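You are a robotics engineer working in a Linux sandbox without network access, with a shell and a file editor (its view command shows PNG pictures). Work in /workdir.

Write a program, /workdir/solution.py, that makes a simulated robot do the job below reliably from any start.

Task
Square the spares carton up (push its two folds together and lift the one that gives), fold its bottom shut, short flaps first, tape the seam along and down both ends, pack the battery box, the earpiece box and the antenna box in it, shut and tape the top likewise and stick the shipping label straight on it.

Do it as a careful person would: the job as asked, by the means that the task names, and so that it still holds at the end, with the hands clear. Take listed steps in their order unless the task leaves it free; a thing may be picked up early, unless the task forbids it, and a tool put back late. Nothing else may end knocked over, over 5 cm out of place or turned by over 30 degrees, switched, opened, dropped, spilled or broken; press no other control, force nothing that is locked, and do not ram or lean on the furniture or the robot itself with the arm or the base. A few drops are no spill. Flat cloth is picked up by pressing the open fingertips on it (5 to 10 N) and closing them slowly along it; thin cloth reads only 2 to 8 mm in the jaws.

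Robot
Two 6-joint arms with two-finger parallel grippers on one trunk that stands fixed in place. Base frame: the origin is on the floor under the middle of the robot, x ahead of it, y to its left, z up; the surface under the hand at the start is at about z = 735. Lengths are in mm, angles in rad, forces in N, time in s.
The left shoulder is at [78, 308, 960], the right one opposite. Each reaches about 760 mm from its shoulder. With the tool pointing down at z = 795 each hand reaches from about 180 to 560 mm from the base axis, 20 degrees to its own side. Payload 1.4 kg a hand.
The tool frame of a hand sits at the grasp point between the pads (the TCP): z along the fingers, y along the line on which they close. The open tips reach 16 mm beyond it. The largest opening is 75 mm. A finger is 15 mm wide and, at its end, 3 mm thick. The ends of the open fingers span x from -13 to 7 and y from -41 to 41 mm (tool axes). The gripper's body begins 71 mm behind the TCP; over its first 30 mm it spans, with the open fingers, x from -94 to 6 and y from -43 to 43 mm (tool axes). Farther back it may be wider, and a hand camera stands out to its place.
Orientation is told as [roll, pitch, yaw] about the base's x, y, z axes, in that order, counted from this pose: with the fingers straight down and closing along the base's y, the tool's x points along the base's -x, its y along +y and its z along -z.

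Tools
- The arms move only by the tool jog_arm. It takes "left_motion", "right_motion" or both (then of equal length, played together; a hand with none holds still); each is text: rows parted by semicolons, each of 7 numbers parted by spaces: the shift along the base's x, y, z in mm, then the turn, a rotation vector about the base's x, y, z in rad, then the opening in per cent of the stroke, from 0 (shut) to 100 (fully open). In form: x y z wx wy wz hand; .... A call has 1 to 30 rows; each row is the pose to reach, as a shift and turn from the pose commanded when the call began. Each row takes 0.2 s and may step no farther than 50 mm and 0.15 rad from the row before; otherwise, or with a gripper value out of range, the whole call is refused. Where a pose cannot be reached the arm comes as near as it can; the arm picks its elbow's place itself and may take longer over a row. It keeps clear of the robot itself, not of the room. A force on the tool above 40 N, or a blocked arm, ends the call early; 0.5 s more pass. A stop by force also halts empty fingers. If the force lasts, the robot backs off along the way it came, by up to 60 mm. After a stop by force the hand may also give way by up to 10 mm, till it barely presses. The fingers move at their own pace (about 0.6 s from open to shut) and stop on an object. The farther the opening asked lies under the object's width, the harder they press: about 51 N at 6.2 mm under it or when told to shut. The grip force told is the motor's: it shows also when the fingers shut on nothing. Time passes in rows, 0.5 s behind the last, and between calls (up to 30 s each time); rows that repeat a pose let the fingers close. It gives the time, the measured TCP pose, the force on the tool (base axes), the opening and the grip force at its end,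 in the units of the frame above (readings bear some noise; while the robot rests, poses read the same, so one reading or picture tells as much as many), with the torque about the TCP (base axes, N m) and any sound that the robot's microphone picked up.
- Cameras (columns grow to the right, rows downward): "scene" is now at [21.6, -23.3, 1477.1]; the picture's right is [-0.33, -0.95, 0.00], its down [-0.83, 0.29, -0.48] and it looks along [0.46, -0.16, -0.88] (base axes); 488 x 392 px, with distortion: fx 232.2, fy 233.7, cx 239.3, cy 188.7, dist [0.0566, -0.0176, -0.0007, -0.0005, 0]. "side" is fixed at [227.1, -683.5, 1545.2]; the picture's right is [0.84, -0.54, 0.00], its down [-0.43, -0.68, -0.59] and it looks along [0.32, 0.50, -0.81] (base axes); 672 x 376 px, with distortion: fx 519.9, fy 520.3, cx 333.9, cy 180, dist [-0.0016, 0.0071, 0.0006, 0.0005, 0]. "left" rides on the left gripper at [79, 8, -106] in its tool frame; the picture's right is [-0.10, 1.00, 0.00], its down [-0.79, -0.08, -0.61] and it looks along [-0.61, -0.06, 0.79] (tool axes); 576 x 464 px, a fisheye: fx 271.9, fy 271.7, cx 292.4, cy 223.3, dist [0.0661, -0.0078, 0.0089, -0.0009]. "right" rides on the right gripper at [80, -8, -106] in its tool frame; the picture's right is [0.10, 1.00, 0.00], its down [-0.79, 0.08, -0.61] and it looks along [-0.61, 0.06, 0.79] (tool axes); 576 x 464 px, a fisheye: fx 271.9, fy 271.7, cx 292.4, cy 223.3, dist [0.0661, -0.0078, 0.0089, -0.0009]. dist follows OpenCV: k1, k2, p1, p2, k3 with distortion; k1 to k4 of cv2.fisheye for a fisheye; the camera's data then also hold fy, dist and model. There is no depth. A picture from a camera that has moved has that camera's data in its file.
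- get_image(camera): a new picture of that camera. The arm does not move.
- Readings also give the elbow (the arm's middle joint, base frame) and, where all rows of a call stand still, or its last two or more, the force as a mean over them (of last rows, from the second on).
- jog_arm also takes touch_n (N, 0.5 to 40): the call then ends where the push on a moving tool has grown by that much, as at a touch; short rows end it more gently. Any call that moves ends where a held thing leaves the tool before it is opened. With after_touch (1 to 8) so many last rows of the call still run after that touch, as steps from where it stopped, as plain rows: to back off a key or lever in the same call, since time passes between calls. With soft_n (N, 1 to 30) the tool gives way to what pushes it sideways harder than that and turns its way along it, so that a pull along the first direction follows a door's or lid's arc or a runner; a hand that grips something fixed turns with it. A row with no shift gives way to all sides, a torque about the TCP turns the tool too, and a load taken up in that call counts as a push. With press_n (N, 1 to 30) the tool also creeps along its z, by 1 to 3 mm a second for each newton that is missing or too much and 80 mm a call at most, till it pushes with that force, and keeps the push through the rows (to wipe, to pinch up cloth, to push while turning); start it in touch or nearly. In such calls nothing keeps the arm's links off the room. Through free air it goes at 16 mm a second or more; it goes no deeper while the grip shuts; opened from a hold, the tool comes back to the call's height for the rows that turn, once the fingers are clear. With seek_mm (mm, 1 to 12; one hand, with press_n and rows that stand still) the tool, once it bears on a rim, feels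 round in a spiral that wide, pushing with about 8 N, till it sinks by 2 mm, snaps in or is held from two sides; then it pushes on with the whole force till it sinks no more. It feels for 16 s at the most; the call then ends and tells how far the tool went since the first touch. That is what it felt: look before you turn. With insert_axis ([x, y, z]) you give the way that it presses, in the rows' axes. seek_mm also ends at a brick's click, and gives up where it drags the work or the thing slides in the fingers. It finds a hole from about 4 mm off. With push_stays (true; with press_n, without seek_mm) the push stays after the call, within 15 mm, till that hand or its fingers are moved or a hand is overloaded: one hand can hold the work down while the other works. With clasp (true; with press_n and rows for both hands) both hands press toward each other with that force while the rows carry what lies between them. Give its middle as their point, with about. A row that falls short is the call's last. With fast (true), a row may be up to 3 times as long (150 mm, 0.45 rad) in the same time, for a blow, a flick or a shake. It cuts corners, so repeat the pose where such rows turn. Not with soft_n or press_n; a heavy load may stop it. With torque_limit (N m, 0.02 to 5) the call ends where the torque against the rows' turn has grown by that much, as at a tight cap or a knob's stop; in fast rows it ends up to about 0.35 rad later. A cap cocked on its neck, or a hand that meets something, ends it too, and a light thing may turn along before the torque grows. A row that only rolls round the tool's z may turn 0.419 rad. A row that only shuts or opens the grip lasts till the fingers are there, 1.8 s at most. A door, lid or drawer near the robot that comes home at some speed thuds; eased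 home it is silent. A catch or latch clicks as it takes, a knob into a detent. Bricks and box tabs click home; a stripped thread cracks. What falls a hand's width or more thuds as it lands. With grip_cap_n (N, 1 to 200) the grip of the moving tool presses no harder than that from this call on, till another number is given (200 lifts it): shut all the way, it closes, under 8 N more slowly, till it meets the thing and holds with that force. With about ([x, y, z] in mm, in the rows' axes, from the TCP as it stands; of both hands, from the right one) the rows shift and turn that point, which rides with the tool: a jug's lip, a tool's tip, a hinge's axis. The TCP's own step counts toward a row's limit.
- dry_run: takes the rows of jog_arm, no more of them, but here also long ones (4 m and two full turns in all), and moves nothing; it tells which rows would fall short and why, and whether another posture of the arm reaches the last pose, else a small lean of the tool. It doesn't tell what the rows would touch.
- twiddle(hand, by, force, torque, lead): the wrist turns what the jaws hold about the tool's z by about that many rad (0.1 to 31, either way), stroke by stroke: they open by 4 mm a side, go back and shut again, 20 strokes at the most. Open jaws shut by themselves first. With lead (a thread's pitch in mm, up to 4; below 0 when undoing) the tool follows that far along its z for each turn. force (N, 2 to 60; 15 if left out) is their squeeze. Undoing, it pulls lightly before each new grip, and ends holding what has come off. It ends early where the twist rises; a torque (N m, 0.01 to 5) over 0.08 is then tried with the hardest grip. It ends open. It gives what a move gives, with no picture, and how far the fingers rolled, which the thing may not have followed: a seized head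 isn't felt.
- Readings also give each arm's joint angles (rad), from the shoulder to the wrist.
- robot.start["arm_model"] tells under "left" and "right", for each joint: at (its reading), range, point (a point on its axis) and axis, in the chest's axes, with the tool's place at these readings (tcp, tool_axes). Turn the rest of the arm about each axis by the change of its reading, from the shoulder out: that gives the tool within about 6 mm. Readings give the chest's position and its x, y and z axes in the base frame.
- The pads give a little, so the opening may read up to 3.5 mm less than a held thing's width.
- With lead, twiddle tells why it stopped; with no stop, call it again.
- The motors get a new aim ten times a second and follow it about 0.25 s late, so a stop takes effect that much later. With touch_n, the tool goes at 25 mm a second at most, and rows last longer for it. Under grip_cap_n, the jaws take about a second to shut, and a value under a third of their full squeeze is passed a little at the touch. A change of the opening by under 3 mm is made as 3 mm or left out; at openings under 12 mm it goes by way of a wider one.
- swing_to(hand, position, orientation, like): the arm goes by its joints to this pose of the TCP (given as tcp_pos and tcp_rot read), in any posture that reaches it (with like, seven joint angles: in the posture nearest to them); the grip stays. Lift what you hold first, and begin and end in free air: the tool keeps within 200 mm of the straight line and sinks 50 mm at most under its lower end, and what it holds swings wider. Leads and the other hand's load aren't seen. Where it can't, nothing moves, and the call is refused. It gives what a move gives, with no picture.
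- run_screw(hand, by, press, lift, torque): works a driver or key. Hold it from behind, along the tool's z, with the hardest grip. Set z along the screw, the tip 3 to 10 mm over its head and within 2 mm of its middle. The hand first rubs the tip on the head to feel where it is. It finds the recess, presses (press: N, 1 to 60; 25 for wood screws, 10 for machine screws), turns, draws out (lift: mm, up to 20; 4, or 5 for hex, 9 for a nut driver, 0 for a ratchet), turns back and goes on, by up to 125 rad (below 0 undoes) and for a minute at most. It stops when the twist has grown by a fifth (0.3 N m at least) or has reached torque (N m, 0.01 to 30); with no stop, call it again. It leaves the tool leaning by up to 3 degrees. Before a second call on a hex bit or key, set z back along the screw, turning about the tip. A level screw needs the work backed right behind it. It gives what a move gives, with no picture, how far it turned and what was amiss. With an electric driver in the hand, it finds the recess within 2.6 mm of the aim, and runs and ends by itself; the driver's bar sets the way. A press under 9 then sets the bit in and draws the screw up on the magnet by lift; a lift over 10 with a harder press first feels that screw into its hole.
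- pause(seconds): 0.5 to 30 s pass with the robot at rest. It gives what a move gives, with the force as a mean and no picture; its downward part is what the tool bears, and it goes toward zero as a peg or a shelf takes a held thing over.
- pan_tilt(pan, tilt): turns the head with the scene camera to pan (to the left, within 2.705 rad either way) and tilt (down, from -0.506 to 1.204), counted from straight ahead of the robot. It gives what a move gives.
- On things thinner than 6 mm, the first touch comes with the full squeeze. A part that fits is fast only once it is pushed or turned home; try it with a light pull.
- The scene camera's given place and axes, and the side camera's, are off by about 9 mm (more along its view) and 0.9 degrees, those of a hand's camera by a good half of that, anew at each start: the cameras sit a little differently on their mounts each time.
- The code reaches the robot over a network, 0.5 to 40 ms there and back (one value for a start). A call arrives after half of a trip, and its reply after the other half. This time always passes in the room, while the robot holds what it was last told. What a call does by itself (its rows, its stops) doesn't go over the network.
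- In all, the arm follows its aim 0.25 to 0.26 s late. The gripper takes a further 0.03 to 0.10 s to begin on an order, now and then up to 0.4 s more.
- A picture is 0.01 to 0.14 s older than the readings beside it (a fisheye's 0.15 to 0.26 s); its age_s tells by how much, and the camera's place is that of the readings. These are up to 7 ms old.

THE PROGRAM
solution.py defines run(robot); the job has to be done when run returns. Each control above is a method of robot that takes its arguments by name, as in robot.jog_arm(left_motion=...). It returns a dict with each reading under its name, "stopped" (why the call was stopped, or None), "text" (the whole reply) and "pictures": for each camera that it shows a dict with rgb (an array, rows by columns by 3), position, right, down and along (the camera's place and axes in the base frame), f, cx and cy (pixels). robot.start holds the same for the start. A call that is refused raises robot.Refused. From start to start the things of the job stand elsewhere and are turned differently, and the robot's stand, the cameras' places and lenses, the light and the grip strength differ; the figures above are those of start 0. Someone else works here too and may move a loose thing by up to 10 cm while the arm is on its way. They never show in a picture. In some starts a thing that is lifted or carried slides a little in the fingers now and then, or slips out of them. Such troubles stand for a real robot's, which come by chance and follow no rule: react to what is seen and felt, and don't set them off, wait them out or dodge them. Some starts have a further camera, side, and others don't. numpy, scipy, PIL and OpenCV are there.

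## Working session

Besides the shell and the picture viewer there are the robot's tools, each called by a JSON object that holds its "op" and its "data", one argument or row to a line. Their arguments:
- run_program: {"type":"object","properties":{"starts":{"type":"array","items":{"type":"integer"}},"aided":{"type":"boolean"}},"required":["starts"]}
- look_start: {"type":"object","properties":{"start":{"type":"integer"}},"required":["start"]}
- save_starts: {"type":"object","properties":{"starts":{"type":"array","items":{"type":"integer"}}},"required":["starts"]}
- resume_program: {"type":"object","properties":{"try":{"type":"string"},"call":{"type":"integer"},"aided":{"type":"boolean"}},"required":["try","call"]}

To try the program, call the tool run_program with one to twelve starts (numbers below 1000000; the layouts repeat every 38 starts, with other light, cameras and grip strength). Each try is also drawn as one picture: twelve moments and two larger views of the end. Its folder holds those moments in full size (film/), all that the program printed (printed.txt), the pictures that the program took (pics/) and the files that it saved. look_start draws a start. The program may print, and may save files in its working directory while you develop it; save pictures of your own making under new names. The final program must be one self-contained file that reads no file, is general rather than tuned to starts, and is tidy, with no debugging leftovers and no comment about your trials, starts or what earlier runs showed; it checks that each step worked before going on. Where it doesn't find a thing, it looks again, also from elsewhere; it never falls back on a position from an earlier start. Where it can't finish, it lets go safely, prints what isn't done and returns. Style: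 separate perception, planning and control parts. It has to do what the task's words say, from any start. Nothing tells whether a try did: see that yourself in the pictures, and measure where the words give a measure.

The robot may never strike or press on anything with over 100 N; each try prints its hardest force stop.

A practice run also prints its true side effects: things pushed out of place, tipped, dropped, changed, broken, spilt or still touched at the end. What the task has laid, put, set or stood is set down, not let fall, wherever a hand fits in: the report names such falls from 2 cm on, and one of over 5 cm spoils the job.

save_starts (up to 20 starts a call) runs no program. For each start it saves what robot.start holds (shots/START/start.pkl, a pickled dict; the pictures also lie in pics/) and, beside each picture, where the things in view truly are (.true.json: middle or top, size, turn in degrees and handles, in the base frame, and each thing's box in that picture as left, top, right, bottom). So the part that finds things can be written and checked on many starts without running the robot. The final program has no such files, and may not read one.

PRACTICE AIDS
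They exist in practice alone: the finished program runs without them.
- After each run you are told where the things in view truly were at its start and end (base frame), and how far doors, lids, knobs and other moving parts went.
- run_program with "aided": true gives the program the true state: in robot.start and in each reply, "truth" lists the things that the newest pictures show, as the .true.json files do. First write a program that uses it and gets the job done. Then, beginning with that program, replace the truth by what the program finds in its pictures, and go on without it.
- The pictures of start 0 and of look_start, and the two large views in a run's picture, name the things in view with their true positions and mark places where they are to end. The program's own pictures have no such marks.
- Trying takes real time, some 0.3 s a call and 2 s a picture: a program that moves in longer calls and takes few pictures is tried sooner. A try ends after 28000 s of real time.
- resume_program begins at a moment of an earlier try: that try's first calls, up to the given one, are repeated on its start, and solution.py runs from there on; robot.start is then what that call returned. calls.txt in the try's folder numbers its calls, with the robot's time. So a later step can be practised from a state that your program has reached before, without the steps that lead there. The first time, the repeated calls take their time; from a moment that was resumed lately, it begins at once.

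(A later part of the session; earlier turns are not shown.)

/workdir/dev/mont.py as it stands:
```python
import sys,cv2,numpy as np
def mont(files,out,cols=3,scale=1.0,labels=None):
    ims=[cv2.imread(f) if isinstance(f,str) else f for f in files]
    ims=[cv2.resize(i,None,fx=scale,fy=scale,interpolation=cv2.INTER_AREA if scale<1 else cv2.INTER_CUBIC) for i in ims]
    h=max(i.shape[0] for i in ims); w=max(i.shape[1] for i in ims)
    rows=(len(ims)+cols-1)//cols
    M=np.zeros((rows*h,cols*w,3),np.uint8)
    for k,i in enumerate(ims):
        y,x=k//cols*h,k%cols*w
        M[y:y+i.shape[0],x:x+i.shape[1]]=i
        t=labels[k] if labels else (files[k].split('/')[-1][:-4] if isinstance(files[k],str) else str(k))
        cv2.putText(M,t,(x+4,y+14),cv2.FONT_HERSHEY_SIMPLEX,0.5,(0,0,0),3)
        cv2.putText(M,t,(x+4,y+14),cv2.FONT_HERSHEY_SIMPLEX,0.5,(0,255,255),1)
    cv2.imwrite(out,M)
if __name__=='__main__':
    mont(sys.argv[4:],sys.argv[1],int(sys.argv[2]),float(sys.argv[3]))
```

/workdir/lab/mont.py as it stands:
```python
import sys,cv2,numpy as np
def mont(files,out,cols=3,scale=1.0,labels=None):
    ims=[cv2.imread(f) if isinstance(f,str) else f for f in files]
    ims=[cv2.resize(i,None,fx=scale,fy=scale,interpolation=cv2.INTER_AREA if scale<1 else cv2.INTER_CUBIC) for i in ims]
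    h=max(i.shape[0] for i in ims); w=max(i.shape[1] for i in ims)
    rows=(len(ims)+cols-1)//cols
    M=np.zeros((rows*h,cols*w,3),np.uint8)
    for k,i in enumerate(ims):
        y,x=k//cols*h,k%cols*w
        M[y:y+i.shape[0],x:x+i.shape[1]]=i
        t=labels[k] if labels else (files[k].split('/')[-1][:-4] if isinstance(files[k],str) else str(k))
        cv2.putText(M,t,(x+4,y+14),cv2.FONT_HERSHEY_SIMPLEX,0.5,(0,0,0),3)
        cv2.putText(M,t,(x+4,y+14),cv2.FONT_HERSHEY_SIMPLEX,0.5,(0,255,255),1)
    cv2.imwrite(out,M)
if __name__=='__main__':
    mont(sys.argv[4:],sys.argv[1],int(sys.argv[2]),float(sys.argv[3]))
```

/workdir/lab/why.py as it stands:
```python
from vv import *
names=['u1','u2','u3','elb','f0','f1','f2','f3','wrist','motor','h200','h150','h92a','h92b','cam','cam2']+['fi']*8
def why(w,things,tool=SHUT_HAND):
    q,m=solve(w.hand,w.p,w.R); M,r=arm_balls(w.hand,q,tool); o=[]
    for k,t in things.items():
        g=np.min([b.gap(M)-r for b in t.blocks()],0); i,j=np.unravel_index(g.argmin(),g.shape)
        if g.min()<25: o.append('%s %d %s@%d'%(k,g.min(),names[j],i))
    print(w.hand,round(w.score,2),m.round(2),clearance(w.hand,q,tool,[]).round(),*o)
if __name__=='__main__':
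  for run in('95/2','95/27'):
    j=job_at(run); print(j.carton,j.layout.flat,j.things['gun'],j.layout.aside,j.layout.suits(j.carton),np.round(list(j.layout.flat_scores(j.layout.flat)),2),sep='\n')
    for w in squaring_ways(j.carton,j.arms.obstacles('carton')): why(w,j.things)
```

```bash
cd /workdir && cat src/perception.py
```

```text
from things import *

# ======================================================================================================================
# Perception
# ======================================================================================================================


def first_hits(start, rays, faces):
    """For each ray, the number of the first face that it meets (-1 for none) and how far away that is."""
    normals = unit(np.cross(faces[:, 1] - faces[:, 0], faces[:, 3] - faces[:, 0]))
    slope = rays @ normals.T
    ranges = ((faces[:, 0] - start) * normals).sum(-1) / np.where(np.abs(slope) < 1e-9, 1e-9, slope)
    inward = np.cross(normals[:, None], np.roll(faces, -1, 1) - faces)
    margins = np.einsum('rk,fek->rfe', rays, inward) * ranges[..., None] + ((start - faces) * inward).sum(-1)
    ranges = np.where((margins >= 0).all(-1) & (ranges > 0), ranges, np.inf)
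    return np.where(np.isfinite(ranges.min(1)), ranges.argmin(1), -1), ranges.min(1)


def marked(faces, marks):
    """The points on faces' edges that marks stand for: each a face, a corner and a share of the way to the next."""
    face, corner, share = marks
    return faces[face, corner] * (1 - share) + faces[face, (corner + 1) % 4] * share


class Camera:
    """Maps between the pixels of one picture and the base frame."""

    def __init__(self, data, mount=None):
        u, _, vt = np.linalg.svd(np.column_stack([data['right'], data['down'], data['along']]))
        shift, turn = mount or (ZERO, np.eye(3))
        self.position, self.R = vec(*data['position']) + u @ vt @ shift, u @ vt @ turn
        self.focus, self.centre = vec(data['f'], data.get('fy', data['f'])), vec(data['cx'], data['cy'])
        self.k = vec(*data.get('dist', [0] * 5))
        self.fisheye = data.get('model') == 'fisheye'

    def project(self, points):
        seen, k = (points - self.position) @ self.R, self.k
        if self.fisheye:
            r = norm(seen[..., :2]) + 1e-9
            angle = np.minimum(np.arctan2(r, seen[..., 2]), 1.7)
            plane = seen[..., :2] * (angle * np.polyval([*k[3::-1], 1], angle ** 2) / r)[..., None]
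        else:
            x, y = np.moveaxis(seen[..., :2] / np.maximum(seen[..., 2:], 1e-3), -1, 0)
            r2 = np.minimum(x * x + y * y, 3.5)
            gain = np.polyval([k[4], k[1], k[0], 1], r2)
            plane = np.stack([x * gain + 2 * k[2] * x * y + k[3] * (r2 + 2 * x * x),
                              y * gain + 2 * k[3] * x * y + k[2] * (r2 + 2 * y * y)], -1)
        return plane * self.focus + self.centre

    def onto(self, points, z):
        """Where the rays through these points meet the level plane at z."""
        rays = points - self.position
        return self.position + rays * ((z - self.position[2]) / np.minimum(rays[..., 2], -1e-3))[..., None]


class Picture:
    """A picture with its camera, the arms that hide parts of it, and its colours as they differ from the table's."""

    def __init__(self, data, arms, mount=None, usual_shade=None):
        self.data, self.camera, self.arms = data, Camera(data, mount), arms
        self.rgb = np.asarray(data['rgb'], np.float32)
        logs = np.log(cv2.GaussianBlur(self.rgb, (0, 0), 0.6) + 4)
        shades = np.dstack([logs[..., 0] - logs[..., 1], logs[..., 1] - logs[..., 2], logs[..., 1]])
        self.shade = self.table_shade(shades)
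        if usual_shade is not None and norm((self.shade - usual_shade)[:2]) > 0.06:
            self.shade = usual_shade
        self.red, self.yellow, self.light = np.moveaxis(shades - self.shade, -1, 0)
        self.brown = 3.25 * self.red + 4.05 * self.yellow

    def table_shade(self, shades):
        """The table is the warmer one of the bright colours in the middle of the work."""
        points = grid(range(330, 660, 8), range(-640, 170, 8), [TABLE]).T
        seen = self.sample(shades, points[self.shows(points)])
        if len(seen) < 50:
            seen = shades.reshape(-1, 3)
        bright = seen[seen[:, 2] >= np.percentile(seen[:, 2], 92) - 0.15]
        return np.median(bright[bright[:, 1] >= np.percentile(bright[:, 1], 35)], 0).astype(np.float32)

    def paint(self, colour, shade=0.0):
        """For each pixel, how much it has of this colour, from 0 to 1."""
        red, yellow, light, brown = self.red, self.yellow, self.light + shade, self.brown
        return {
            'brown': lambda: ramp(brown - 0.8 * np.clip(light, -0.3, 0.2), 0.45, 0.95) * ramp(red, 0, 0.05),
            'tape': lambda: ramp(brown, 1.9, 2.6) * ramp(red, 0.15, 0.22),
            'white': lambda: ramp(-brown, 0.3, 0.7) * ramp(light, -0.5, -0.25),
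            'dark': lambda: ramp(-light, 0.6, 1.0),
            'table': lambda: ramp(light, -0.5, -0.25),
            'platform': lambda: ramp(-yellow, 0.1, 0.25) * ramp(-light, 0.3, 0.6),
            'gun': lambda: ramp(red, 0.19, 0.27),
            'battery box': lambda: ramp(-yellow, 0.35, 0.55) * ramp(-red, 0.2, 0.35) * ramp(light, -1.6, -1.2),
            'earpiece box': lambda: ramp(-red, 0.17, 0.3) * ramp(yellow, -0.2, -0.05),
            'antenna box': lambda: ramp(yellow, 0.25, 0.45) * ramp(yellow - 2.5 * red, 0.05, 0.2) * ramp(red, -0.1, -0.03),
            'pale': lambda: ramp(-yellow, 0.04, 0.11) * ramp(light, -0.7, -0.4),
        }[colour]().astype(np.float32)

    def at(self, image, pixels):
        flat = pixels.reshape(-1, 2).astype(np.float32)
        rows = np.resize(flat, (len(flat) // 1000 + 1, 1000, 2))
        values = cv2.remap(image, rows, None, cv2.INTER_LINEAR, borderMode=cv2.BORDER_REPLICATE)
        return values.reshape(-1, *image.shape[2:])[:len(flat)].reshape(pixels.shape[:-1] + image.shape[2:])

    def sample(self, image, points):
        return self.at(image, self.camera.project(points))

    def spans(self, points, lengths):
        """The pixels that lengths cover at these points."""
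        seen = (points - self.camera.position) @ self.camera.R
        return lengths * self.camera.focus[0] / np.maximum(norm(seen) if self.camera.fisheye else seen[..., 2], lengths)

    def spread(self, paint, thing, width):
        """The paint, smeared over a width at a thing's place."""
        return cv2.dilate(paint, np.ones((1 + int(self.spans(thing.origin, width)),) * 2))

    def shows(self, points):
        """Which points lie in the picture with no arm before them."""
        pixels = self.camera.project(points)
        framed = ((pixels > 2) & (pixels < vec(*self.rgb.shape[1::-1]) - 3)).all(-1)
        rays, to_balls = points - self.camera.position, self.arms.middles - self.camera.position
        ranges = norm(rays)[..., None]
        along = np.clip((rays / ranges) @ to_balls.T, 0, ranges)
        squares = (to_balls ** 2).sum(-1) - 2 * along * ((rays / ranges) @ to_balls.T) + along ** 2
        return framed & (squares > self.arms.radii ** 2).all(-1)

    def locate(self, thing, evidence, reach, yaws, table=None, cell=4.0):
        """The place within reach, and on the table, where the thing covers the most evidence; also that a cell."""
        z = thing.faces()[..., 2].mean()
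        shadows = [self.camera.onto(replace(thing, yaw=yaw).faces(), z)[..., :2] for yaw in yaws]
        low, high = np.min(shadows, (0, 1, 2)) - cell, np.max(shadows, (0, 1, 2)) + cell
        steps, size = int(reach / cell), np.ceil((high - low) / cell).astype(int)
        xs, ys = (low[i] + cell * np.arange(-steps, size[i] + steps) for i in (0, 1))
        cells = np.stack(np.broadcast_arrays(xs[None], ys[:, None], z), -1)
        plan = (self.sample(evidence, cells) * self.shows(cells)).astype(np.float32)
        shifts = cell * np.dstack(np.meshgrid(*[np.arange(-steps, steps + 1)] * 2, [0]))
        allowed = True if table is None else table.inside(thing.origin + shifts) > 0
        best = -np.inf, thing, 0.0
        for yaw, shadow in zip(yaws, shadows):
            mask = np.zeros(size[::-1], np.uint8)
            for face in shadow:
                cv2.fillConvexPoly(mask, np.round((face - low) / cell * 8).astype(np.int32), 1, shift=3)
            scores = np.where(allowed, cv2.matchTemplate(plan, mask.astype(np.float32), cv2.TM_CCORR), -1e9)
            row, column = np.unravel_index(scores.argmax(), scores.shape)
            if scores.max() > best[0]:
                x, y = vec(thing.x, thing.y) + shifts[row, column, :2]
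                best = scores.max(), replace(thing, x=x, y=y, yaw=yaw), scores.max() / mask.sum()
        return best[1:]

    def edges(self, faces, spacing):
        """Marks on the faces' edges, where these can be seen.

        Also the direction across each edge in the picture, outward on the outline, and which ones are on the outline.
        """
        sides = np.roll(faces, -1, 1) - faces
        counts = np.maximum(norm(sides) / spacing, 1).astype(int)
        marks = np.array([(f, c, (i + 0.5) / n) for (f, c), n in np.ndenumerate(counts) for i in range(n)])
        face, corner, share = marks[:, 0].astype(int), marks[:, 1].astype(int), marks[:, 2:]
        points, start = faces[face, corner] + share * sides[face, corner], self.camera.position
        rays, ranges = unit(points - start), norm(points - start)
        aside = unit(np.cross(rays, sides[face, corner]) + 1e-9) * 2.5 / self.camera.focus[0]
        one, other = (first_hits(start, unit(rays + sign * aside), faces)[0] for sign in (1, -1))
        normals = unit(np.cross(sides[:, 0], sides[:, 1]))
        outside = (one < 0) != (other < 0)
        folded = (one >= 0) & (other >= 0) & (np.abs((normals[one] * normals[other]).sum(-1)) < 0.9)
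        keep = (outside | folded) & (first_hits(start, rays, faces)[1] > ranges - 8) & self.shows(points)
        pixels = self.camera.project(points)
        across = self.camera.project(points + aside * (ranges * np.where(one < 0, 1, -1))[:, None]) - pixels
        along = unit(self.camera.project(points + 0.01 * sides[face, corner]) - pixels + 1e-9)
        across = unit(across - along * (across * along).sum(-1, keepdims=True) + 1e-9)
        return (face[keep], corner[keep], share[keep]), across[keep], outside[keep]

    def snap(self, pixels, across, outside, paint, reach):
        """How far across from each pixel the best edge lies, and how clear it is, from 0 to 1."""
        offsets = np.arange(-reach - 2, reach + 2.1, 0.5)
        along = across[:, ::-1] * vec(1, -1)
        probes = pixels[:, None] + offsets[:, None] * across[:, None]
        colours = np.mean([self.at(self.rgb, probes + k * along[:, None]) for k in (-1, 0, 1)], 0)
        steps = norm(colours[:, 2:] - colours[:, :-2])[:, 2:-2] / (colours.mean((1, 2))[:, None] + 30)
        painted = self.at(paint, probes)
        falls = np.where(outside[:, None], ramp(painted[:, 1:-7] - painted[:, 7:-1], 0.1, 0.5), 0.6)
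        peaks = (steps[:, 1:-1] >= steps[:, :-2]) & (steps[:, 1:-1] >= steps[:, 2:])
        clear = ramp(steps[:, 1:-1], 0.03, 0.12) * falls * peaks
        offsets = offsets[4:-4]
        best = (clear * np.sqrt(steps[:, 1:-1]) * np.exp(-(offsets / reach) ** 2)).argmax(1)
        rows = np.arange(len(best))
        before, peak, after = (steps[rows, best + k] for k in (0, 1, 2))
        return offsets[best] + 0.25 * np.clip((after - before) / (2 * peak - before - after + 1e-9), -1, 1), clear[rows, best]

    def silhouette(self, faces):
        """The pixels that faces cover where no arm hides them."""
        mask, balls = np.zeros(self.light.shape, np.uint8), self.arms
        for face in self.camera.project(faces):
            cv2.fillConvexPoly(mask, np.round(face * 8).astype(np.int32), 1, shift=3)
        for pixel, radius in zip(self.camera.project(balls.middles), self.spans(balls.middles, balls.radii)):
            cv2.circle(mask, np.clip(pixel, -9999, 9999).astype(int).tolist(), int(radius), 0, -1)
        return mask

    def likeness(self, thing, paint):
        """How well the picture bears a thing out, by the paint within its outline and by its edges."""
        faces = thing.faces()
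        marks, across, outside = self.edges(faces, 7.0)
        if not len(across):
            return 0.0
        clear = self.snap(self.camera.project(marked(faces, marks)), across, outside, paint, 1.0)[1]
        return ((paint - 0.5) * self.silhouette(faces)).sum() + 3 * (clear - 0.25).sum()

    def refine(self, thing, paint, spreads, reaches=(4, 3, 2, 1.5), spacing=7.0, expected=None):
        """Fits the named fields of a thing to the edges in the picture; each may stray by about its spread.

        Gives the thing, and how many points of its outline show and which share of these lies on an edge.
        """
        names, spread = list(spreads), vec(*spreads.values())
        values, first = (vec(*(getattr(one, name) for name in names)) for one in (thing, expected or thing))

        def varied(v):
            return replace(thing, **dict(zip(names, v.tolist())))

        def pixels_of(v):
            return self.camera.project(marked(varied(v).faces(), marks))

        for reach in reaches:
            marks, across, outside = self.edges(varied(values).faces(), spacing)
            if outside.sum() < 4:
                return thing, 0, 0.0
            pixels = pixels_of(values)
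            offsets, clear = self.snap(pixels, across, outside, paint, reach)
            slopes = np.column_stack([((pixels_of(values + step) - pixels) * across).sum(-1) / step.sum()
                                      for step in np.diag(0.02 * spread)])
            change = np.zeros(len(names))
            for _ in range(5):
                weights = clear / (1 + ((offsets - slopes @ change) / (0.3 * reach)) ** 2)
                change = np.linalg.solve((slopes.T * weights) @ slopes + np.diag(spread ** -2),
                                         (slopes.T * weights) @ offsets + (first - values) / spread ** 2)
            values = values + change
        on_edge = (np.abs(offsets - slopes @ change) < 1) & (clear > 0.3)
        return varied(values), outside.sum(), on_edge[outside].mean()


@dataclass(frozen=True)
class Seeming:
    """Faces as they seem to lie to a camera that sits off its told pose, which is at the origin."""
    shape: np.ndarray
    origin: np.ndarray
    x: float = 0.0
    y: float = 0.0
    z: float = 0.0
    roll: float = 0.0
    pitch: float = 0.0
    yaw: float = 0.0

    @property
    def turn(self):
        return rz(self.yaw) @ ry(self.pitch) @ rx(self.roll)

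    def faces(self):
        return self.origin + (self.shape - self.origin + vec(self.x, self.y, self.z)) @ self.turn.T


def find_mount(picture):
    """How the head camera really sits, as a shift and a turn in its own axes; None if the platform doesn't show."""
    camera, paint = picture.camera, picture.paint('platform')
    told = Seeming(sheet(vec(153, -396, 910), 792 * EY, -221 * EX)[None], camera.position)
    deck, _ = picture.locate(told, paint - 0.5, 48, (-2, -1, 0, 1, 2))
    spreads = dict(x=9, y=9, z=11, roll=0.9, pitch=0.9, yaw=0.9)
    deck, shown, fitting = picture.refine(deck, paint, spreads, (6, 5, 4, 3, 2, 1.5), 5.0, told)
    if shown < 100 or fitting < 0.55:
        return None
    return -camera.R.T @ vec(deck.x, deck.y, deck.z), camera.R.T @ deck.turn.T @ camera.R


def carried(data, read, true):
    """A hand camera's data, for the hand's true pose in place of the one that was read."""
    turn = true[1] @ read[1].T
    axes = {axis: turn @ data[axis] for axis in ('right', 'down', 'along')}
    return {**data, **axes, 'position': true[0] + turn @ (data['position'] - read[0])}


def trace_flat(picture, flat):
    """Points of the flat carton's outline, the pixels where they show and the way across it there; or None.

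    The camera may be turned far from its told pose.
    """
    camera, brown, best = picture.camera, picture.paint('brown'), ZERO
    (block,), told = flat.blocks(), Seeming(flat.faces(), camera.position)
    for step, width in ((2.5, 12), (0.8, 5)):
        angles = best + grid(*[np.arange(-6, 7) * step] * 3).T
        turns = np.swapaxes(rz(angles[:, 2]) @ ry(angles[:, 1]) @ rx(angles[:, 0]), 1, 2)
        inner, outer = (camera.position + (outline(block.grown(by).faces()[5:], 24) - camera.position) @ turns
                        for by in (-width, width))
        falls = (picture.sample(brown, inner) - picture.sample(brown, outer)) * picture.shows(outer)
        best = angles[falls.sum(1).argmax()]
    spreads = dict(x=15, y=15, z=15, roll=4, pitch=4, yaw=4)
    seen, shown, fitting = picture.refine(replace(told, roll=best[0], pitch=best[1], yaw=best[2]), brown, spreads,
                                          (14, 10, 8, 6, 4, 3, 2), 6.0)
    if shown < 100 or fitting < 0.45:
        return None
    marks, across, outside = picture.edges(seen.faces(), 6.0)
    pixels = camera.project(marked(seen.faces(), marks))
    offsets, clear = picture.snap(pixels, across, outside, brown, 3)
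    kept = outside & (clear > 0.5)
    return marked(told.shape, marks)[kept], (pixels + offsets[:, None] * across)[kept], across[kept]


def find_fingertip(pictures, expected):
    """The pixel of a finger's apex: the finger is dark in all pictures, and what lies behind it is not."""
    offsets = np.dstack(np.meshgrid(*[np.arange(-32, 32, 0.25)] * 2))
    patches = [picture.at(picture.rgb.max(-1), expected + offsets) for picture in pictures]
    patch = np.percentile(patches, 70, 0)
    dark = (patch < np.percentile(patch, (3, 70)).mean()).astype(np.uint8)
    parts = cv2.connectedComponents(cv2.morphologyEx(dark, cv2.MORPH_OPEN, np.ones((9, 9))))[1]
    finger = offsets[parts == 1 + np.bincount(parts[-1], minlength=2)[1:].argmax()]
    top = finger[finger[:, 1] < finger[:, 1].min(initial=32) + 4]
    return expected + top.mean(0) if len(top) and np.ptp(top[:, 0]) < 12 else None


def fit_arm(hand, views, flat):
    """An arm's flaw and its camera's mount, from views (picture, tool pose as read) of the flat carton; or None."""
    traces = [(picture.data, read, trace) for picture, read in views if (trace := trace_flat(picture, flat))]
    first, (p, R) = views[0]
    apexes = p + vec((5, -39.5, 15.5), (5, 39.5, 15.5)) @ R.T
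    tips = [find_fingertip([picture for picture, _ in views], pixel) for pixel in first.camera.project(apexes)]
    spreads = np.r_[np.radians((2, 2, 3, 5, 4, 5)), [8] * 3, 3.2, 3.2, 5.5, np.radians([0.35] * 3)]

    def named(values):
        angles, shift, place, turn = np.split(values * spreads, (6, 9, 12))
        return Flaw(angles, shift), (place, from_rotvec(turn))

    def misses(values):
        flaw, mount = named(values)
        parts = []
        for data, read, (points, pixels, across) in traces:
            p, R = tool_pose(hand, solve(hand, *read)[0] + flaw.angles)
            camera = Camera(carried(data, read, (p + flaw.shift, R)), mount)
            parts.append(((camera.project(points) - pixels) * across).sum(-1))
        return np.concatenate(parts)

    def all_misses(values):
        pixels = Camera(first.data, named(values)[1]).project(apexes)
        return np.concatenate([misses(values) / 9, values] + [a - b for a, b in zip(pixels, tips) if b is not None])

    if len(traces) < 5:
        return None
    best = least_squares(all_misses, np.zeros(len(spreads))).x
    return named(best) if misses(best).std() < 3 else None


def find_table(picture):
    """The table by its front and left edges, where the picture gets darker."""
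    def edge(lines, outward):
        shown = picture.shows(lines)
        level = np.where(shown, picture.sample(picture.paint('table'), lines), np.nan)
        falls = np.nansum(level[:-4] - level[4:], 1) / (5 + shown[4:].sum(1))
        return lines[2 + falls.argmax(), 0] @ np.abs(outward)

    front = edge(grid(range(420, 190, -3), range(-450, 120, 6), [TABLE]).T.reshape(77, -1, 3), -EX)
    left = edge(grid(front + np.arange(10, 150, 4), range(90, 540, 3), [TABLE]).T.reshape(-1, 150, 3).swapaxes(0, 1), EY)
    table, shown, fitting = picture.refine(Table(front, left, 0), picture.paint('table'), dict(x=10, y=10, yaw=3), (6, 4, 2))
    return table if shown > 50 and fitting > 0.25 else None


def find_leaflet(picture, table):
    """The leaflet by its foot: white above it, and none of that before or beside it."""
    white = picture.paint('white')
    along, across = grid(np.linspace(-205, 205, 30), (10, 20))
    ends, up = grid((-1, 1), np.linspace(10, 70, 15))
    inner = np.r_[np.c_[0.45 * across, along, 0.89 * across], np.c_[0.45 * up, 200 * ends, 0.89 * up]]
    outer = np.r_[np.c_[-across, along, 0 * across], np.c_[0.45 * up, 222 * ends, 0.89 * up]]
    x, y, yaw = grid(table.x + np.arange(330, 600, 10), table.y + np.arange(-680, -300, 12), range(-16, 17, 4))
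    inner, outer = (np.c_[x, y, 0 * x + TABLE][:, None] + p @ np.swapaxes(rz(yaw), 1, 2) for p in (inner, outer))
    score = ((picture.sample(white, inner) - picture.sample(white, outer)) * picture.shows(outer)).mean(1)
    best = score.argmax()
    leaflet = Leaflet(x[best], y[best], yaw[best])
    return picture.refine(leaflet, white, dict(x=10, y=10, yaw=4), (4, 2))[0] if score[best] > 0.15 else None


def find_box(picture, guess, reach, table):
    """A box by its colour and the pale print beside that."""
    hue = picture.paint(guess.name)
    paint = np.maximum(hue, picture.paint('pale')) * picture.spread(hue, guess, 70)
    paint = cv2.morphologyEx(paint, cv2.MORPH_CLOSE, np.ones((3, 3)), iterations=2)
    evidence = hue + paint - 0.55
    box, cover = picture.locate(guess, evidence, reach, range(0, 180, 10), table)
    starts = [picture.locate(box, evidence, 24, [box.yaw + turn])[0] for turn in (0, -7, 7, 45, 70, 90, 110, 135)]
    fits = [picture.refine(start, paint, dict(x=10, y=10, yaw=10), spacing=4.0) for start in starts]
    box, shown, fitting = max(fits, key=lambda fit: picture.likeness(fit[0], paint))
    return box if cover > 0.12 and shown > 25 and fitting > 0.4 else None


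def find_feeder(picture, guess, reach, table):
    """The feeder by the white label in its dark frame."""
    white, dark = picture.paint('white'), picture.paint('dark')
    evidence = 2 * dark * picture.spread(white, guess, 90) + white * picture.spread(dark, guess, 90) - 0.7
    feeder, cover = picture.locate(guess, evidence, reach, range(-45, 46, 10), replace(table, y=table.y - 40))
    label, _ = picture.locate(Label(feeder.x, feeder.y, 0), white - 0.3, 40, range(-48, 49, 6), cell=3.0)
    label, shown, fitting = picture.refine(label, white, dict(x=10, y=10, yaw=10), spacing=4.0)
    return feeder.put(label) if cover > 0.1 and shown > 40 and fitting > 0.5 else None


def find_gun(picture, guess, reach, yaws, table):
    paint = picture.paint('gun')
    gun, cover = picture.locate(guess, paint - 0.5, reach, yaws, table)
    gun, shown, fitting = picture.refine(gun, paint, dict(x=10, y=10, yaw=8), spacing=5.0)
    return gun if cover > 0.12 and shown > 30 and fitting > 0.4 else None


def find_flat(picture, guess, reach, yaws, table):
    """The flat carton. The slots between its upper flaps are dark, and lie nearer to the fold at -a."""
    brown = picture.paint('brown')
    flat, cover = picture.locate(guess, brown - 0.5, reach, yaws, table, 6.0)
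    flat, shown, fitting = picture.refine(flat, brown, dict(x=10, y=10, yaw=5), (5, 3, 2, 1.5))
    if cover < 0.15 or shown < 60 or fitting < 0.5:
        return None
    x, y = flat.at(Tube.WALL)[:2]
    along, across = grid(range(40, 61, 2), np.r_[-128:-56:4, 60:132:4])

    def slots(tube):
        points = tube.world(np.c_[along, across, 0 * along + 13]).reshape(11, -1, 3)
        light = picture.sample(picture.light, points)
        return ((np.median(light, 0) - light.min(0)) * picture.shows(points).all(0)).sum()

    return max(flat, replace(flat, x=x, y=y, yaw=wrapped(flat.yaw + 180)), key=slots)


def find_carton(picture, guess, reach, turn, table, doubts):
    """The lying or standing carton. doubts: field -> the values that it may have."""
    brown = picture.paint('brown')
    spreads = dict(x=10, y=10, yaw=5)
    if isinstance(guess, Tube):
        spreads['angle'] = 5
    else:
        spreads.update({side: 6 if 8 < getattr(guess, side) < 80 else 0.7 for side in SIDES}, skew=guess.play)
    spreads.update(dict.fromkeys(doubts, 6))
    carton = guess
    for _ in range(2):
        carton, cover = picture.locate(carton, brown - 0.5, reach, carton.yaw + np.linspace(-turn, turn, 9), table)
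        for name, values in doubts.items():
            carton = max((replace(carton, **{name: v}) for v in values), key=lambda c: picture.likeness(c, brown))
        reach, turn = 16, min(turn, 6)
    carton, shown, fitting = picture.refine(carton, brown, spreads)
    return carton if cover > 0.1 and shown > 50 and fitting > 0.55 else None


def find_again(picture, carton):
    """The carton where it was, more exactly, though a hand may hide much of it."""
    carton, shown, fitting = picture.refine(carton, picture.paint('brown'), dict(x=6, y=6, yaw=3), (6, 4, 2, 1.5))
    return carton if shown > 30 and fitting > 0.45 else None


def has_moved(picture, thing, table):
    """Whether a thing lies well away from its place. Of a box, the colour tells enough."""
    if isinstance(thing, Box):
        block, = thing.blocks()
        paint = picture.paint(thing.name) > 0.6
        near, far = ((paint * picture.silhouette(block.grown(by).faces())).sum() for by in (18, 120))
        return near <= 0.9 * far
    paint = picture.paint('gun' if isinstance(thing, Gun) else 'brown') - 0.5
    seen, cover = picture.locate(thing, paint, 120, thing.yaw + vec(0, -6, 6, -14, 14, -25, 25), table)
    return not seen.near(thing, 22, 10) and cover > max(picture.locate(thing, paint, 12, [thing.yaw])[1] + 0.016, 0.08)


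def find_label(picture, carton):
    """The label on the carton's top."""
    white = picture.paint('white')
    label, cover = picture.locate(Label(*carton.at(0, 20)[:2], carton.yaw, carton.rim + 5), white - 0.3, 66,
                                  carton.yaw + np.arange(-30, 31, 6), cell=3.0)
    label, shown, fitting = picture.refine(label, white, dict(x=10, y=10, yaw=10), spacing=4.0)
    return label if cover > 0.1 and shown > 40 and fitting > 0.5 else None


def taped_share(picture, carton, start, end):
    """How much of a line on the carton bears tape, which is a deeper brown than the card beside it."""
    points = np.linspace(start, end, 40)[:, None] + vec(-12, 0, 12, -50, -40, 40, 50)[:, None] * EY
    brown = picture.sample(picture.brown, carton.world(points))
    return (np.median(brown[:, :3], 1) - np.median(brown[:, 3:], 1) > 0.5).mean()


def find_roll(picture, carton):
    """How far the carton is rolled over. Its outline stays the same, but its top is taped, then plain, then hollow."""
    if taped_share(picture, carton, (-100, 0, 4), (100, 0, 4)) > 0.7:
        return 0
    light = picture.sample(picture.light, carton.world(grid(range(-105, 106, 7), range(-70, 71, 7), [0]).T))
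    return 180 if np.ptp(np.percentile(light, (5, 95))) > 0.3 else 90


def is_inside(picture, carton, name):
    """Whether the carton's floor shows enough of a box's colour."""
    points = carton.world(grid(range(-110, 111, 4), range(-80, 81, 4), [TABLE + 35 - carton.rim]).T)
    return 16 * picture.sample(picture.paint(name, 1.0), points).sum() > 0.06 * np.prod(BOX_SIZES[name][:2])


def find_likeliest(picture, guesses, reach, turn, table):
    """The carton in that one of several states which the picture bears out best."""
    found = [find_carton(picture, guess, reach, turn, table, doubts) for guess, doubts in guesses]
    brown = picture.paint('brown')
    return max(filter(None, found), key=lambda carton: picture.likeness(carton, brown), default=None)


def find_roller(picture, roller, axes):
    """The roller of the gun, which is held with these axes, by the edges of the tape that runs down to it and round it."""
    across = axes[:, 2]
    below = unit(np.cross(roller - picture.camera.position, across))
    side, height = grid((-1, 1), range(0, 60, 3))[:, :, None]
    rim = np.r_[(vec(-11.5, -6.5, 0) + 24 * side * EZ + height * vec(-0.49, 0.87, 0)) @ axes.T,
                13.5 * below + np.arange(-21, 22, 2)[:, None] * across]
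    outward = np.r_[side * across, [below] * 22]
    places = roller + grid(range(-45, 46), range(-14, 15, 2)).T @ [across, below]
    deep, inner, outer = (places[:, None] + rim + by * outward for by in (-8, -2.5, 2.5))
    colour = picture.sample(picture.rgb, inner)
    step, blur = (np.sqrt(ramp(norm(picture.sample(picture.rgb, points) - colour) / (colour.mean(-1) + 30), 0, 1))
                  for points in (outer, deep))
    scores = ((step - blur * np.abs(outward @ across)) * (0.3 + 0.7 * picture.sample(picture.paint('tape'), deep))).mean(1)
    return places[scores.argmax()] if scores.max() > 0.2 else None
```

```bash
cd /workdir && cat lab/ed.py lab/lg.sh lab/sum.sh; cat tmp/e.py | head -20; W=150 lab/lg.sh 097/5 295 312
```

```text
def sub(f,*pairs):
    p='/workdir/src/'+f+'.py' if '/' not in f else f; s=open(p).read()
    for a,b in zip(pairs[::2],pairs[1::2]):
        assert s.count(a)==1,(s.count(a),a); s=s.replace(a,b)
    open(p,'w').write(s)
def cut(f,a,b,new):
    p='/workdir/src/'+f+'.py' if '/' not in f else f; s=open(p).read()
    assert s.count(a)==1,(s.count(a),a); i=s.index(a); j=s.index(b,i+1) if b else len(s); open(p,'w').write(s[:i]+new+s[j:])
#!/bin/bash
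# lg.sh RUN[/START] [from] [to] : log without pictures
r=${1%%/*}; s='*'; [[ $1 == */* ]] && s=${1##*/}
awk -v a=${2:-0} -v b=${3:-99999} '/^#[0-9]/{n=substr($1,2)+0} n>=a&&n<=b' /workdir/runs/$(printf %03d $((10#$r)))_start$s/log.txt | grep -v " pic \|see_boxes  \|^#[0-9]* t[0-9]* see_[a-z<_]*  [LR]" | sed 's/  */ /g; s/\[ /[/g; s/ w0.0//g; s/<[a-z_]* / /' | cut -c1-${W:-150}
#!/bin/bash
# sum.sh RUN : steps and troubles of each start
for d in /workdir/runs/$(printf %03d $((10#$1)))_start*; do echo -n "${d##*start}: "; awk '/^== END/{printf "END %s %s %s",$3,$4,$6; next} /^==/{for(i=1;i<=NF;i++) if($i~/^@/) c=$i; if($2!=l) printf "| %s%s ",$2,c; else printf "%s ",c; l=$2} /^!!/{s=$0; sub(/^!! (Trouble: )?/,"",s); printf "[%s] ",substr(s,1,70)} /Error/{printf "[%s] ",$0}' $d/log.txt; echo; done
from ed import *
sub('control','''RESTS = {''','''MOST_BEND = 0.4                                         # a joint that lags by more counts as blocked
RESTS = {''',
'''        joints = joints + jacobian(hand, joints).T @ self.loads[hand].wrench(aim.R, aim.push) / STIFFNESS
''','''        bends = jacobian(hand, joints).T @ self.loads[hand].wrench(aim.R, aim.push) / STIFFNESS
        joints = joints + bends / max(1, np.abs(bends).max() / MOST_BEND)
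''',
'''        self.call('jog_arm', **motions, **options)
''','''        idle = {hand: self.reading(hand) for hand in HANDS if hand not in rows[0]}
        self.call('jog_arm', **motions, **options)
''',
'''            self.accept(hand, aim.grip)
            self.unsure.add(hand)
''','''            self.accept(hand, aim.grip)
        self.sent.update({hand: was for hand, was in idle.items() if norm(self.reading(hand)[0] - was[0]) > 4})
        self.unsure.update(HANDS)
''',
'''"""Plays rows and tells how many are done with. A hold that is lost on the way is for the caller to check."""''',
'''"""Plays rows and tells how many are done with. A hold that is lost on the way is for the caller to check.

#295 t556 roll L[337 -20 904] F[-4 6 0] R[458 -250 894] F[2 -6 2] | 364 -149 -63.0 B sk1.2 LRFB ? ? ? ?
#296 t557 roll L[359 -5 895] F[-7 9 0] R[480 -236 886] F[0 -5 1] | 379 -138 -63.0 B sk1.2 LRFB ? 0 ? ?
#297 t558 roll L[387 11 877] F[-8 10 0] R[508 -220 870] F[-4 -6 1] | 401 -126 -62.0 B sk1.2 LRFB ? ? ? 0
#298 t559 roll L[407 19 855] F[-2 8 1] R[529 -210 845] F[4 -9 0] | 420 -120 -61.0 B sk1.2 LRFB ? ? ? 0
#299 t561 roll L[416 23 820] F[-4 9 0] R[538 -206 808] F[3 -8 1] | 430 -116 -61.0 B sk1.2 LRFB 0 ? ? 0
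#300 t562 roll L[419 23 782] F[-4 6 2] R[542 -206 772] F[2 -9 3] | 438 -114 -62.0 U sk1.2 LRFB 0 -0 ? 0
#301 t563 roll L[414 26 777] F[3 -2 -1] R[546 -209 769] F[0 0 1] | 434 -118 -59.0 U sk1.3 LRFB 0 0 ? 0
#302 t564 roll L[396 48 794] F[4 -3 -4] R[559 -234 788] F[-5 1 1] | 441 -145 -56.0 U sk1.3 LRFB 0 0 ? 0
== 6 turn the carton over @302 t564 cpu50 real687
```

```bash
cd /workdir && grep -n -A14 "^#300 " runs/097_start5/log.txt | cut -c1-190; cat lab/touch.py | head -40; ls runs/097_start5 | head; grep -n "^30[0-9]" runs/097_start5/calls.txt | cut -c1-200
```

```text
390:#300 t562 roll<turn_over  L[419  23 782] F[-4  6  2] w0.0 R[ 542 -206  772] F[ 2 -9  3] w0.0   | 438 -114 -62.0 U sk1.2 LRFB 0 -0 ? 0
391-#301 t563 roll<turn_over  L[414  26 777] F[ 3 -2 -1] w0.0 R[ 546 -209  769] F[0 0 1] w0.0   | 434 -118 -59.0 U sk1.3 LRFB 0 0 ? 0
392-#302 t564 roll<turn_over  L[396  48 794] F[ 4 -3 -4] w0.0 R[ 559 -234  788] F[-5  1  1] w0.0   | 441 -145 -56.0 U sk1.3 LRFB 0 0 ? 0
393-== 6 turn the carton over @302 t564 cpu50 real687
394-#303 t567 see_carton<turn_over  R[ 294 -541 1003] F[ 3 -5  3] w0.0   | 422 -292 -73.0 U sk1.3 LRFB 0 1 1 ?
395-#304 t570 see_carton<turn_over  L[ 325  375 1004] F[ 1  0 -1] w0.0   | 422 -292 -73.0 U sk1.3 LRFB 0 1 1 0
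396-#305 see_carton<turn_over pic scene
397-#307 see_carton<turn_over pic scene
398-#309 see_carton<turn_over pic scene
399-#310 t574 see_carton<turn_over  R[ 120 -642 1003] F[ 0  7 -3] w0.0   | 422 -292 -73.0 U sk0.0 LRFB ? 1 1 ?
400-#311 t576 see_carton<turn_over  L[ 194  564 1004] F[-1 -1  0] w0.0   
401-#313 see_carton<turn_over pic scene
402-#315 see_carton<turn_over pic scene
403-#317 see_carton<turn_over pic scene
404-!! FALLBACK carton
"""touch.py RUN/START hand n..: gaps between the arm (as measured) and the true things"""
from why import *
def touch(r,h,ns):
    j=job_at(r,max(ns)); A=j.arms; T={}
    for n,f,kw,st,who in stream(rundir(r)+'/hist.pkl'):
        now={x['name']:x for x in st.get('truth') or []}; T.update(now)
        K=true_carton(S,now) if now else None
        if isinstance(K,Carton): j.things['carton']=replace(K,skew=0,**{f:getattr(j.carton,f,0) for f in SIDES if getattr(K,f)==-99})
        if isinstance(K,Tube): j.things['carton']=K
        if n in ns:
            A.state=st; p,R=A.pose(h); j.things.update({k:true_thing(S,T,k) for k in BOX_SIZES if k in T}); print(r,n,end=' ')
            why(Way(h,0,p[None],R[None]),j.things,A.tool(h))
if __name__=='__main__': touch(sys.argv[1],sys.argv[2],[int(x) for x in sys.argv[3:]])
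calls.txt
eye.pkl
film
film.png
hist.pkl
keep.pkl
log.txt
pics
printed.txt
solution.py
300:300 562.0 s jog_arm
301:301 563.1 s jog_arm
302:302 564.2 s jog_arm
303:303 567.2 s jog_arm
304:304 569.8 s jog_arm
305:305 569.8 s get_image
306:306 571.1 s pan_tilt
307:307 571.2 s get_image
308:308 572.8 s pan_tilt
309:309 572.8 s get_image
```

```bash
cd /workdir && export OMP_NUM_THREADS=1 PYTHONPATH=$PYTHONPATH:lab:tmp && for s in 5 0 6 7 18 2; do n=$(grep " roll<turn_over" runs/097_start$s/log.txt | tail -1 | awk '{print substr($1,2)}'); python3 lab/touch.py 97/$s right $((n-2)) $((n-1)) $n; python3 lab/touch.py 97/$s left $((n-1)) $n; done 2>&1 | cut -c1-220; cat lab/why.py; grep -n "HAND_BALLS\|HAND_CAMERA\|def tool_balls" -A3 src/geometry.py | head -50
```

```text
97/5 300 right 0 [0.6] [232.] table 18 cam@0 carton -9 fi@0
97/5 301 right 0 [0.6] [233.] table 15 cam@0 carton -7 fi@0
97/5 302 right 0 [0.5] [237.] carton -2 fi@0
97/5 301 left 0 [0.9] [116.] table 14 fi@0 carton 0 fi@0
97/5 302 left 0 [0.8] [99.]
97/0 378 right 0 [0.5] [228.] table 21 cam@0 carton -11 fi@0
97/0 379 right 0 [0.5] [229.] table 13 fi@0 carton -9 fi@0
97/0 380 right 0 [0.3] [233.] carton 19 fi@0
97/0 379 left 0 [0.8] [112.] table 10 fi@0 carton 5 fi@0 earpiece box 18 fi@0
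97/0 380 left 0 [0.8] [100.]
97/6 283 right 0 [0.6] [232.] table 19 cam@0 carton -9 fi@0
97/6 284 right 0 [0.6] [233.] table 14 cam@0 carton -3 fi@0
97/6 285 right 0 [0.6] [237.]
97/6 284 left 0 [1.] [121.] table 13 fi@0 carton -1 fi@0 battery box 16 fi@0 earpiece box 11 fi@0
97/6 285 left 0 [0.9] [107.] carton 23 fi@0 battery box 15 fi@0
97/7 310 right 0 [0.6] [235.] table 15 fi@0 carton -11 fi@0
97/7 311 right 0 [0.6] [235.] table 11 fi@0 carton -4 fi@0
97/7 312 right 0 [0.5] [240.] carton 24 fi@0
97/7 311 left 0 [0.9] [115.] table 15 fi@0 carton -3 fi@0
97/7 312 left 0 [0.8] [98.]
97/18 393 right 0 [0.4] [223.] table 16 cam@0 carton -8 fi@0
97/18 394 right 0 [0.4] [223.] table 13 cam@0 carton 0 fi@0
97/18 395 right 0 [0.2] [228.]
97/18 394 left 0 [0.9] [111.] table 14 fi@0 carton -4 fi@0 antenna box 24 fi@0
97/18 395 left 0 [0.8] [95.] carton 20 fi@0
97/2 314 right 0 [0.6] [224.] table 19 cam@0 carton -11 fi@0
97/2 315 right 0 [0.6] [224.] table 13 cam@0 carton -8 fi@0
97/2 316 right 0 [0.6] [229.] carton 21 fi@0
97/2 315 left 0 [1.] [119.] table 13 fi@0 carton 0 fi@0
97/2 316 left 0 [1.] [103.] earpiece box 17 fi@0
from vv import *
names=['u1','u2','u3','elb','f0','f1','f2','f3','wrist','motor','h200','h150','h92a','h92b','cam','cam2']+['fi']*8
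def why(w,things,tool=SHUT_HAND):
    q,m=solve(w.hand,w.p,w.R); M,r=arm_balls(w.hand,q,tool); o=[]
    for k,t in things.items():
        g=np.min([b.gap(M)-r for b in t.blocks()],0); i,j=np.unravel_index(g.argmin(),g.shape)
        if g.min()<25: o.append('%s %d %s@%d'%(k,g.min(),names[j],i))
    print(w.hand,round(w.score,2),m.round(2),clearance(w.hand,q,tool,[]).round(),*o)
if __name__=='__main__':
  for run in('95/2','95/27'):
    j=job_at(run); print(j.carton,j.layout.flat,j.things['gun'],j.layout.aside,j.layout.suits(j.carton),np.round(list(j.layout.flat_scores(j.layout.flat)),2),sep='\n')
    for w in squaring_ways(j.carton,j.arms.obstacles('carton')): why(w,j.things)
32:HAND_CAMERA = np.array([79.0, 0.0, -106.0])             # in tool axes
33-STROKE = 0.75                                           # mm of opening for one per cent
34-
35-
--
242:HAND_BALLS = vec((-44, 0, -200, 42), (-44, 0, -150, 42), (-66, 0, -92, 42), (-26, 0, -92, 42),
243-                 (79, 0, -106, 20), (35, 0, -125, 14))
244-FINGER_BALLS = vec((-3, 2, 9, 8), (-8, 5, -8, 13), (-18, 9, -32, 20), (-34, 12, -58, 26))
245-ARM_RADII = vec(40, 40, 40, 40, 37, 37, 37, 37, 40, 39)
--
248:def tool_balls(grip, held=None):
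249-    """Balls (x, y, z, radius in tool axes) that cover the hand at this opening, and what it holds."""
250-    finger = FINGER_BALLS + vec(0, grip * STROKE / 2, 0, 0)
251:    return np.vstack([HAND_BALLS, finger, finger * vec(1, -1, 1, 1)] + ([] if held is None else [held]))
252-
253-
254-def arm_balls(hand, joints, tool):
```

```bash
cd /workdir && ls runs/097_start5/pics | sed -n 1,200p | tr '\n' ' ' | cut -c1-1800; grep -n "TAPED" runs/097_start5/log.txt | cut -c1-250; sed -n 1,60p lab/vv.py | cut -c1-200
```

```text
000_left.json 000_left.png 000_right.json 000_right.png 000_scene.json 000_scene.png 000_side.json 000_side.png 007_scene.json 007_scene.png 009_scene.json 009_scene.png 011_scene.json 011_scene.png 012_scene.json 012_scene.png 013_scene.json 013_scene.png 014_scene.json 014_scene.png 015_scene.json 015_scene.png 017_left.json 017_left.png 019_left.json 019_left.png 022_left.json 022_left.png 024_left.json 024_left.png 027_left.json 027_left.png 029_left.json 029_left.png 031_left.json 031_left.png 034_left.json 034_left.png 036_left.json 036_left.png 038_left.json 038_left.png 041_scene.json 041_scene.png 043_scene.json 043_scene.png 045_right.json 045_right.png 048_right.json 048_right.png 050_right.json 050_right.png 052_right.json 052_right.png 055_right.json 055_right.png 057_right.json 057_right.png 060_right.json 060_right.png 062_right.json 062_right.png 064_right.json 064_right.png 067_right.json 067_right.png 069_scene.json 069_scene.png 071_scene.json 071_scene.png 072_scene.json 072_scene.png 073_scene.json 073_scene.png 074_scene.json 074_scene.png 075_scene.json 075_scene.png 076_scene.json 076_scene.png 078_right.json 078_right.png 088_scene.json 088_scene.png 089_scene.json 089_scene.png 090_scene.json 090_scene.png 091_scene.json 091_scene.png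 092_scene.json 092_scene.png 095_left.json 095_left.png 103_scene.json 103_scene.png 104_scene.json 104_scene.png 105_scene.json 105_scene.png 106_scene.json 106_scene.png 109_left.json 109_left.png 116_scene.json 116_scene.png 117_scene.json 117_scene.png 118_scene.json 118_scene.png 119_scene.json 119_scene.png 123_scene.json 123_scene.png 134_scene.json 134_scene.png 135_scene.json 135_scene.png 136_scene.json 136_scene.png 137_scene.json 137_scene.png 141_scene.json 141_scene.png 170_scene.json 170_scene.png 1
343:   TAPED (-115.5, 0, 4) 1.0
344:   TAPED (-123.5, 0, -6) 1.0
347:   TAPED (123.5, 0, -6) 1.0
353:   TAPED (-100, 0, 4) 1.0
370:   TAPED (-100, 0, 4) 1.0
407:   TAPED (-100, 0, 4) 0.075
656:   TAPED (-115.5, 0, 4) 1.0
657:   TAPED (-123.5, 0, -6) 1.0
660:   TAPED (123.5, 0, -6) 1.0
"""viewing runs"""
import sys,glob,json,pickle,os,io
sys.path.insert(0,'/workdir/lab')
import sol as S
from sol import *
from tru import *
from mont import mont
np.set_printoptions(precision=1,suppress=True,linewidth=200)
def rundir(r):
    a,*b=str(r).split('/'); return glob.glob('/workdir/runs/%03d_start%s'%(int(a),b[0] if b else '*'))[0]
def stream(f):
    f=open(f,'rb')
    while True:
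        try: yield pickle.load(f)
        except EOFError: return
def eyes(r):
    d=rundir(r); out={}
    if os.path.exists(d+'/eye.pkl'):
        fs=sorted((f for f in glob.glob(d+'/pics/*.png') if '/000_' not in f),key=lambda f:int(f.split('/')[-1].split('_')[0]))
        L=list(stream(d+'/eye.pkl'))
        for e,f in zip(L[::-1],fs[::-1]): e['file']=f[:-3]; e['id']='%s:%d'%(r,e['n']); out[e['n']]=e
        out=dict(sorted(out.items()))
    return out
def data_of(e):
    f=e['file']; j=dict(e.get('data') or json.load(open(f+'json'))); FLAWS.update(e.get('flaws',{})); j['rgb']=cv2.imread(f+'png')[...,::-1].copy(); return j
def pic(e,mount='own'): return Picture(data_of(e),e['arms'],e['mount'] if isinstance(mount,str) else mount)
def tr(e,name): return true_thing(S,e['truth'],name)
def draw(P,things=(),scale=2,box=None,points=(),paint=None):
    im=P.rgb.astype(np.uint8)[...,::-1] if paint is None else np.dstack([(255*np.clip(paint,0,1)).astype(np.uint8)]*3)
    im=cv2.resize(im,None,fx=scale,fy=scale,interpolation=cv2.INTER_CUBIC)
    dot=lambda p,c,r=4:cv2.circle(im,tuple((((p+.5)*scale-.5)*4).round().astype(int).tolist()),r,c,-1,cv2.LINE_AA,2)
    for t in things:
        if t is None or isinstance(t,str): continue
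        F=t.faces(); (f,c,s),ac,ol=P.edges(F,7.); px=P.camera.project(F[f,c]*(1-s)+F[f,(c+1)%4]*s)
        for p,o in zip(px,ol): dot(p,(0,255,0) if o else (255,255,0))
    for p in points: dot(P.camera.project(np.array(p)),(255,0,255),6)
    if box is not None:
        if len(box)==2:
            c=P.camera.project(np.array(box[0])); r=box[1]; box=(c[0]-r,c[1]-r,c[0]+r,c[1]+r)
        x0,y0,x1,y1=[int(max(v,0)*scale) for v in box]; im=im[y0:y1,x0:x1]
    return im
def shot(i,cam='scene'):
    st=pickle.load(open(f'/workdir/shots/{i}/start.pkl','rb')); return st['pictures'][cam],st
if __name__=='__main__':
    E=eyes(sys.argv[1]); ns=[int(x) for x in sys.argv[4:]]
    mont([draw(pic(E[n]),[t for k,t in E[n]['things'].items()],float(sys.argv[3])) for n in ns],'/tmp/v.png',int(sys.argv[2]),1,['%d %s'%(n,E[n]['who']) for n in ns])
def arms_of(st):
    A=Arms.__new__(Arms); A.state=st; A.loads=dict.fromkeys(HANDS,Load()); return A.balls(HANDS,13)
def shot_truth(i,cam='scene'): return {t['name']:t for t in json.load(open(glob.glob(f'/workdir/shots/{i}/pics/*{cam}.true.json')[0]))['things']}
def job_at(r,n=None):
    import hook
    L=[k for k in hook.records(rundir(r).split('/')[-1]) if n is None or k[0]<=n]; j=L[-1][2]; FLAWS.update(j.flaws); return j
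def all_eyes(first=0):
    for d in sorted(glob.glob('/workdir/runs/*/eye.pkl')):
        r=d.split('/')[-2]
        if int(r[:3])>=first: yield from eyes('%d/%s'%(int(r[:3]),r.split('start')[1])).values()
```

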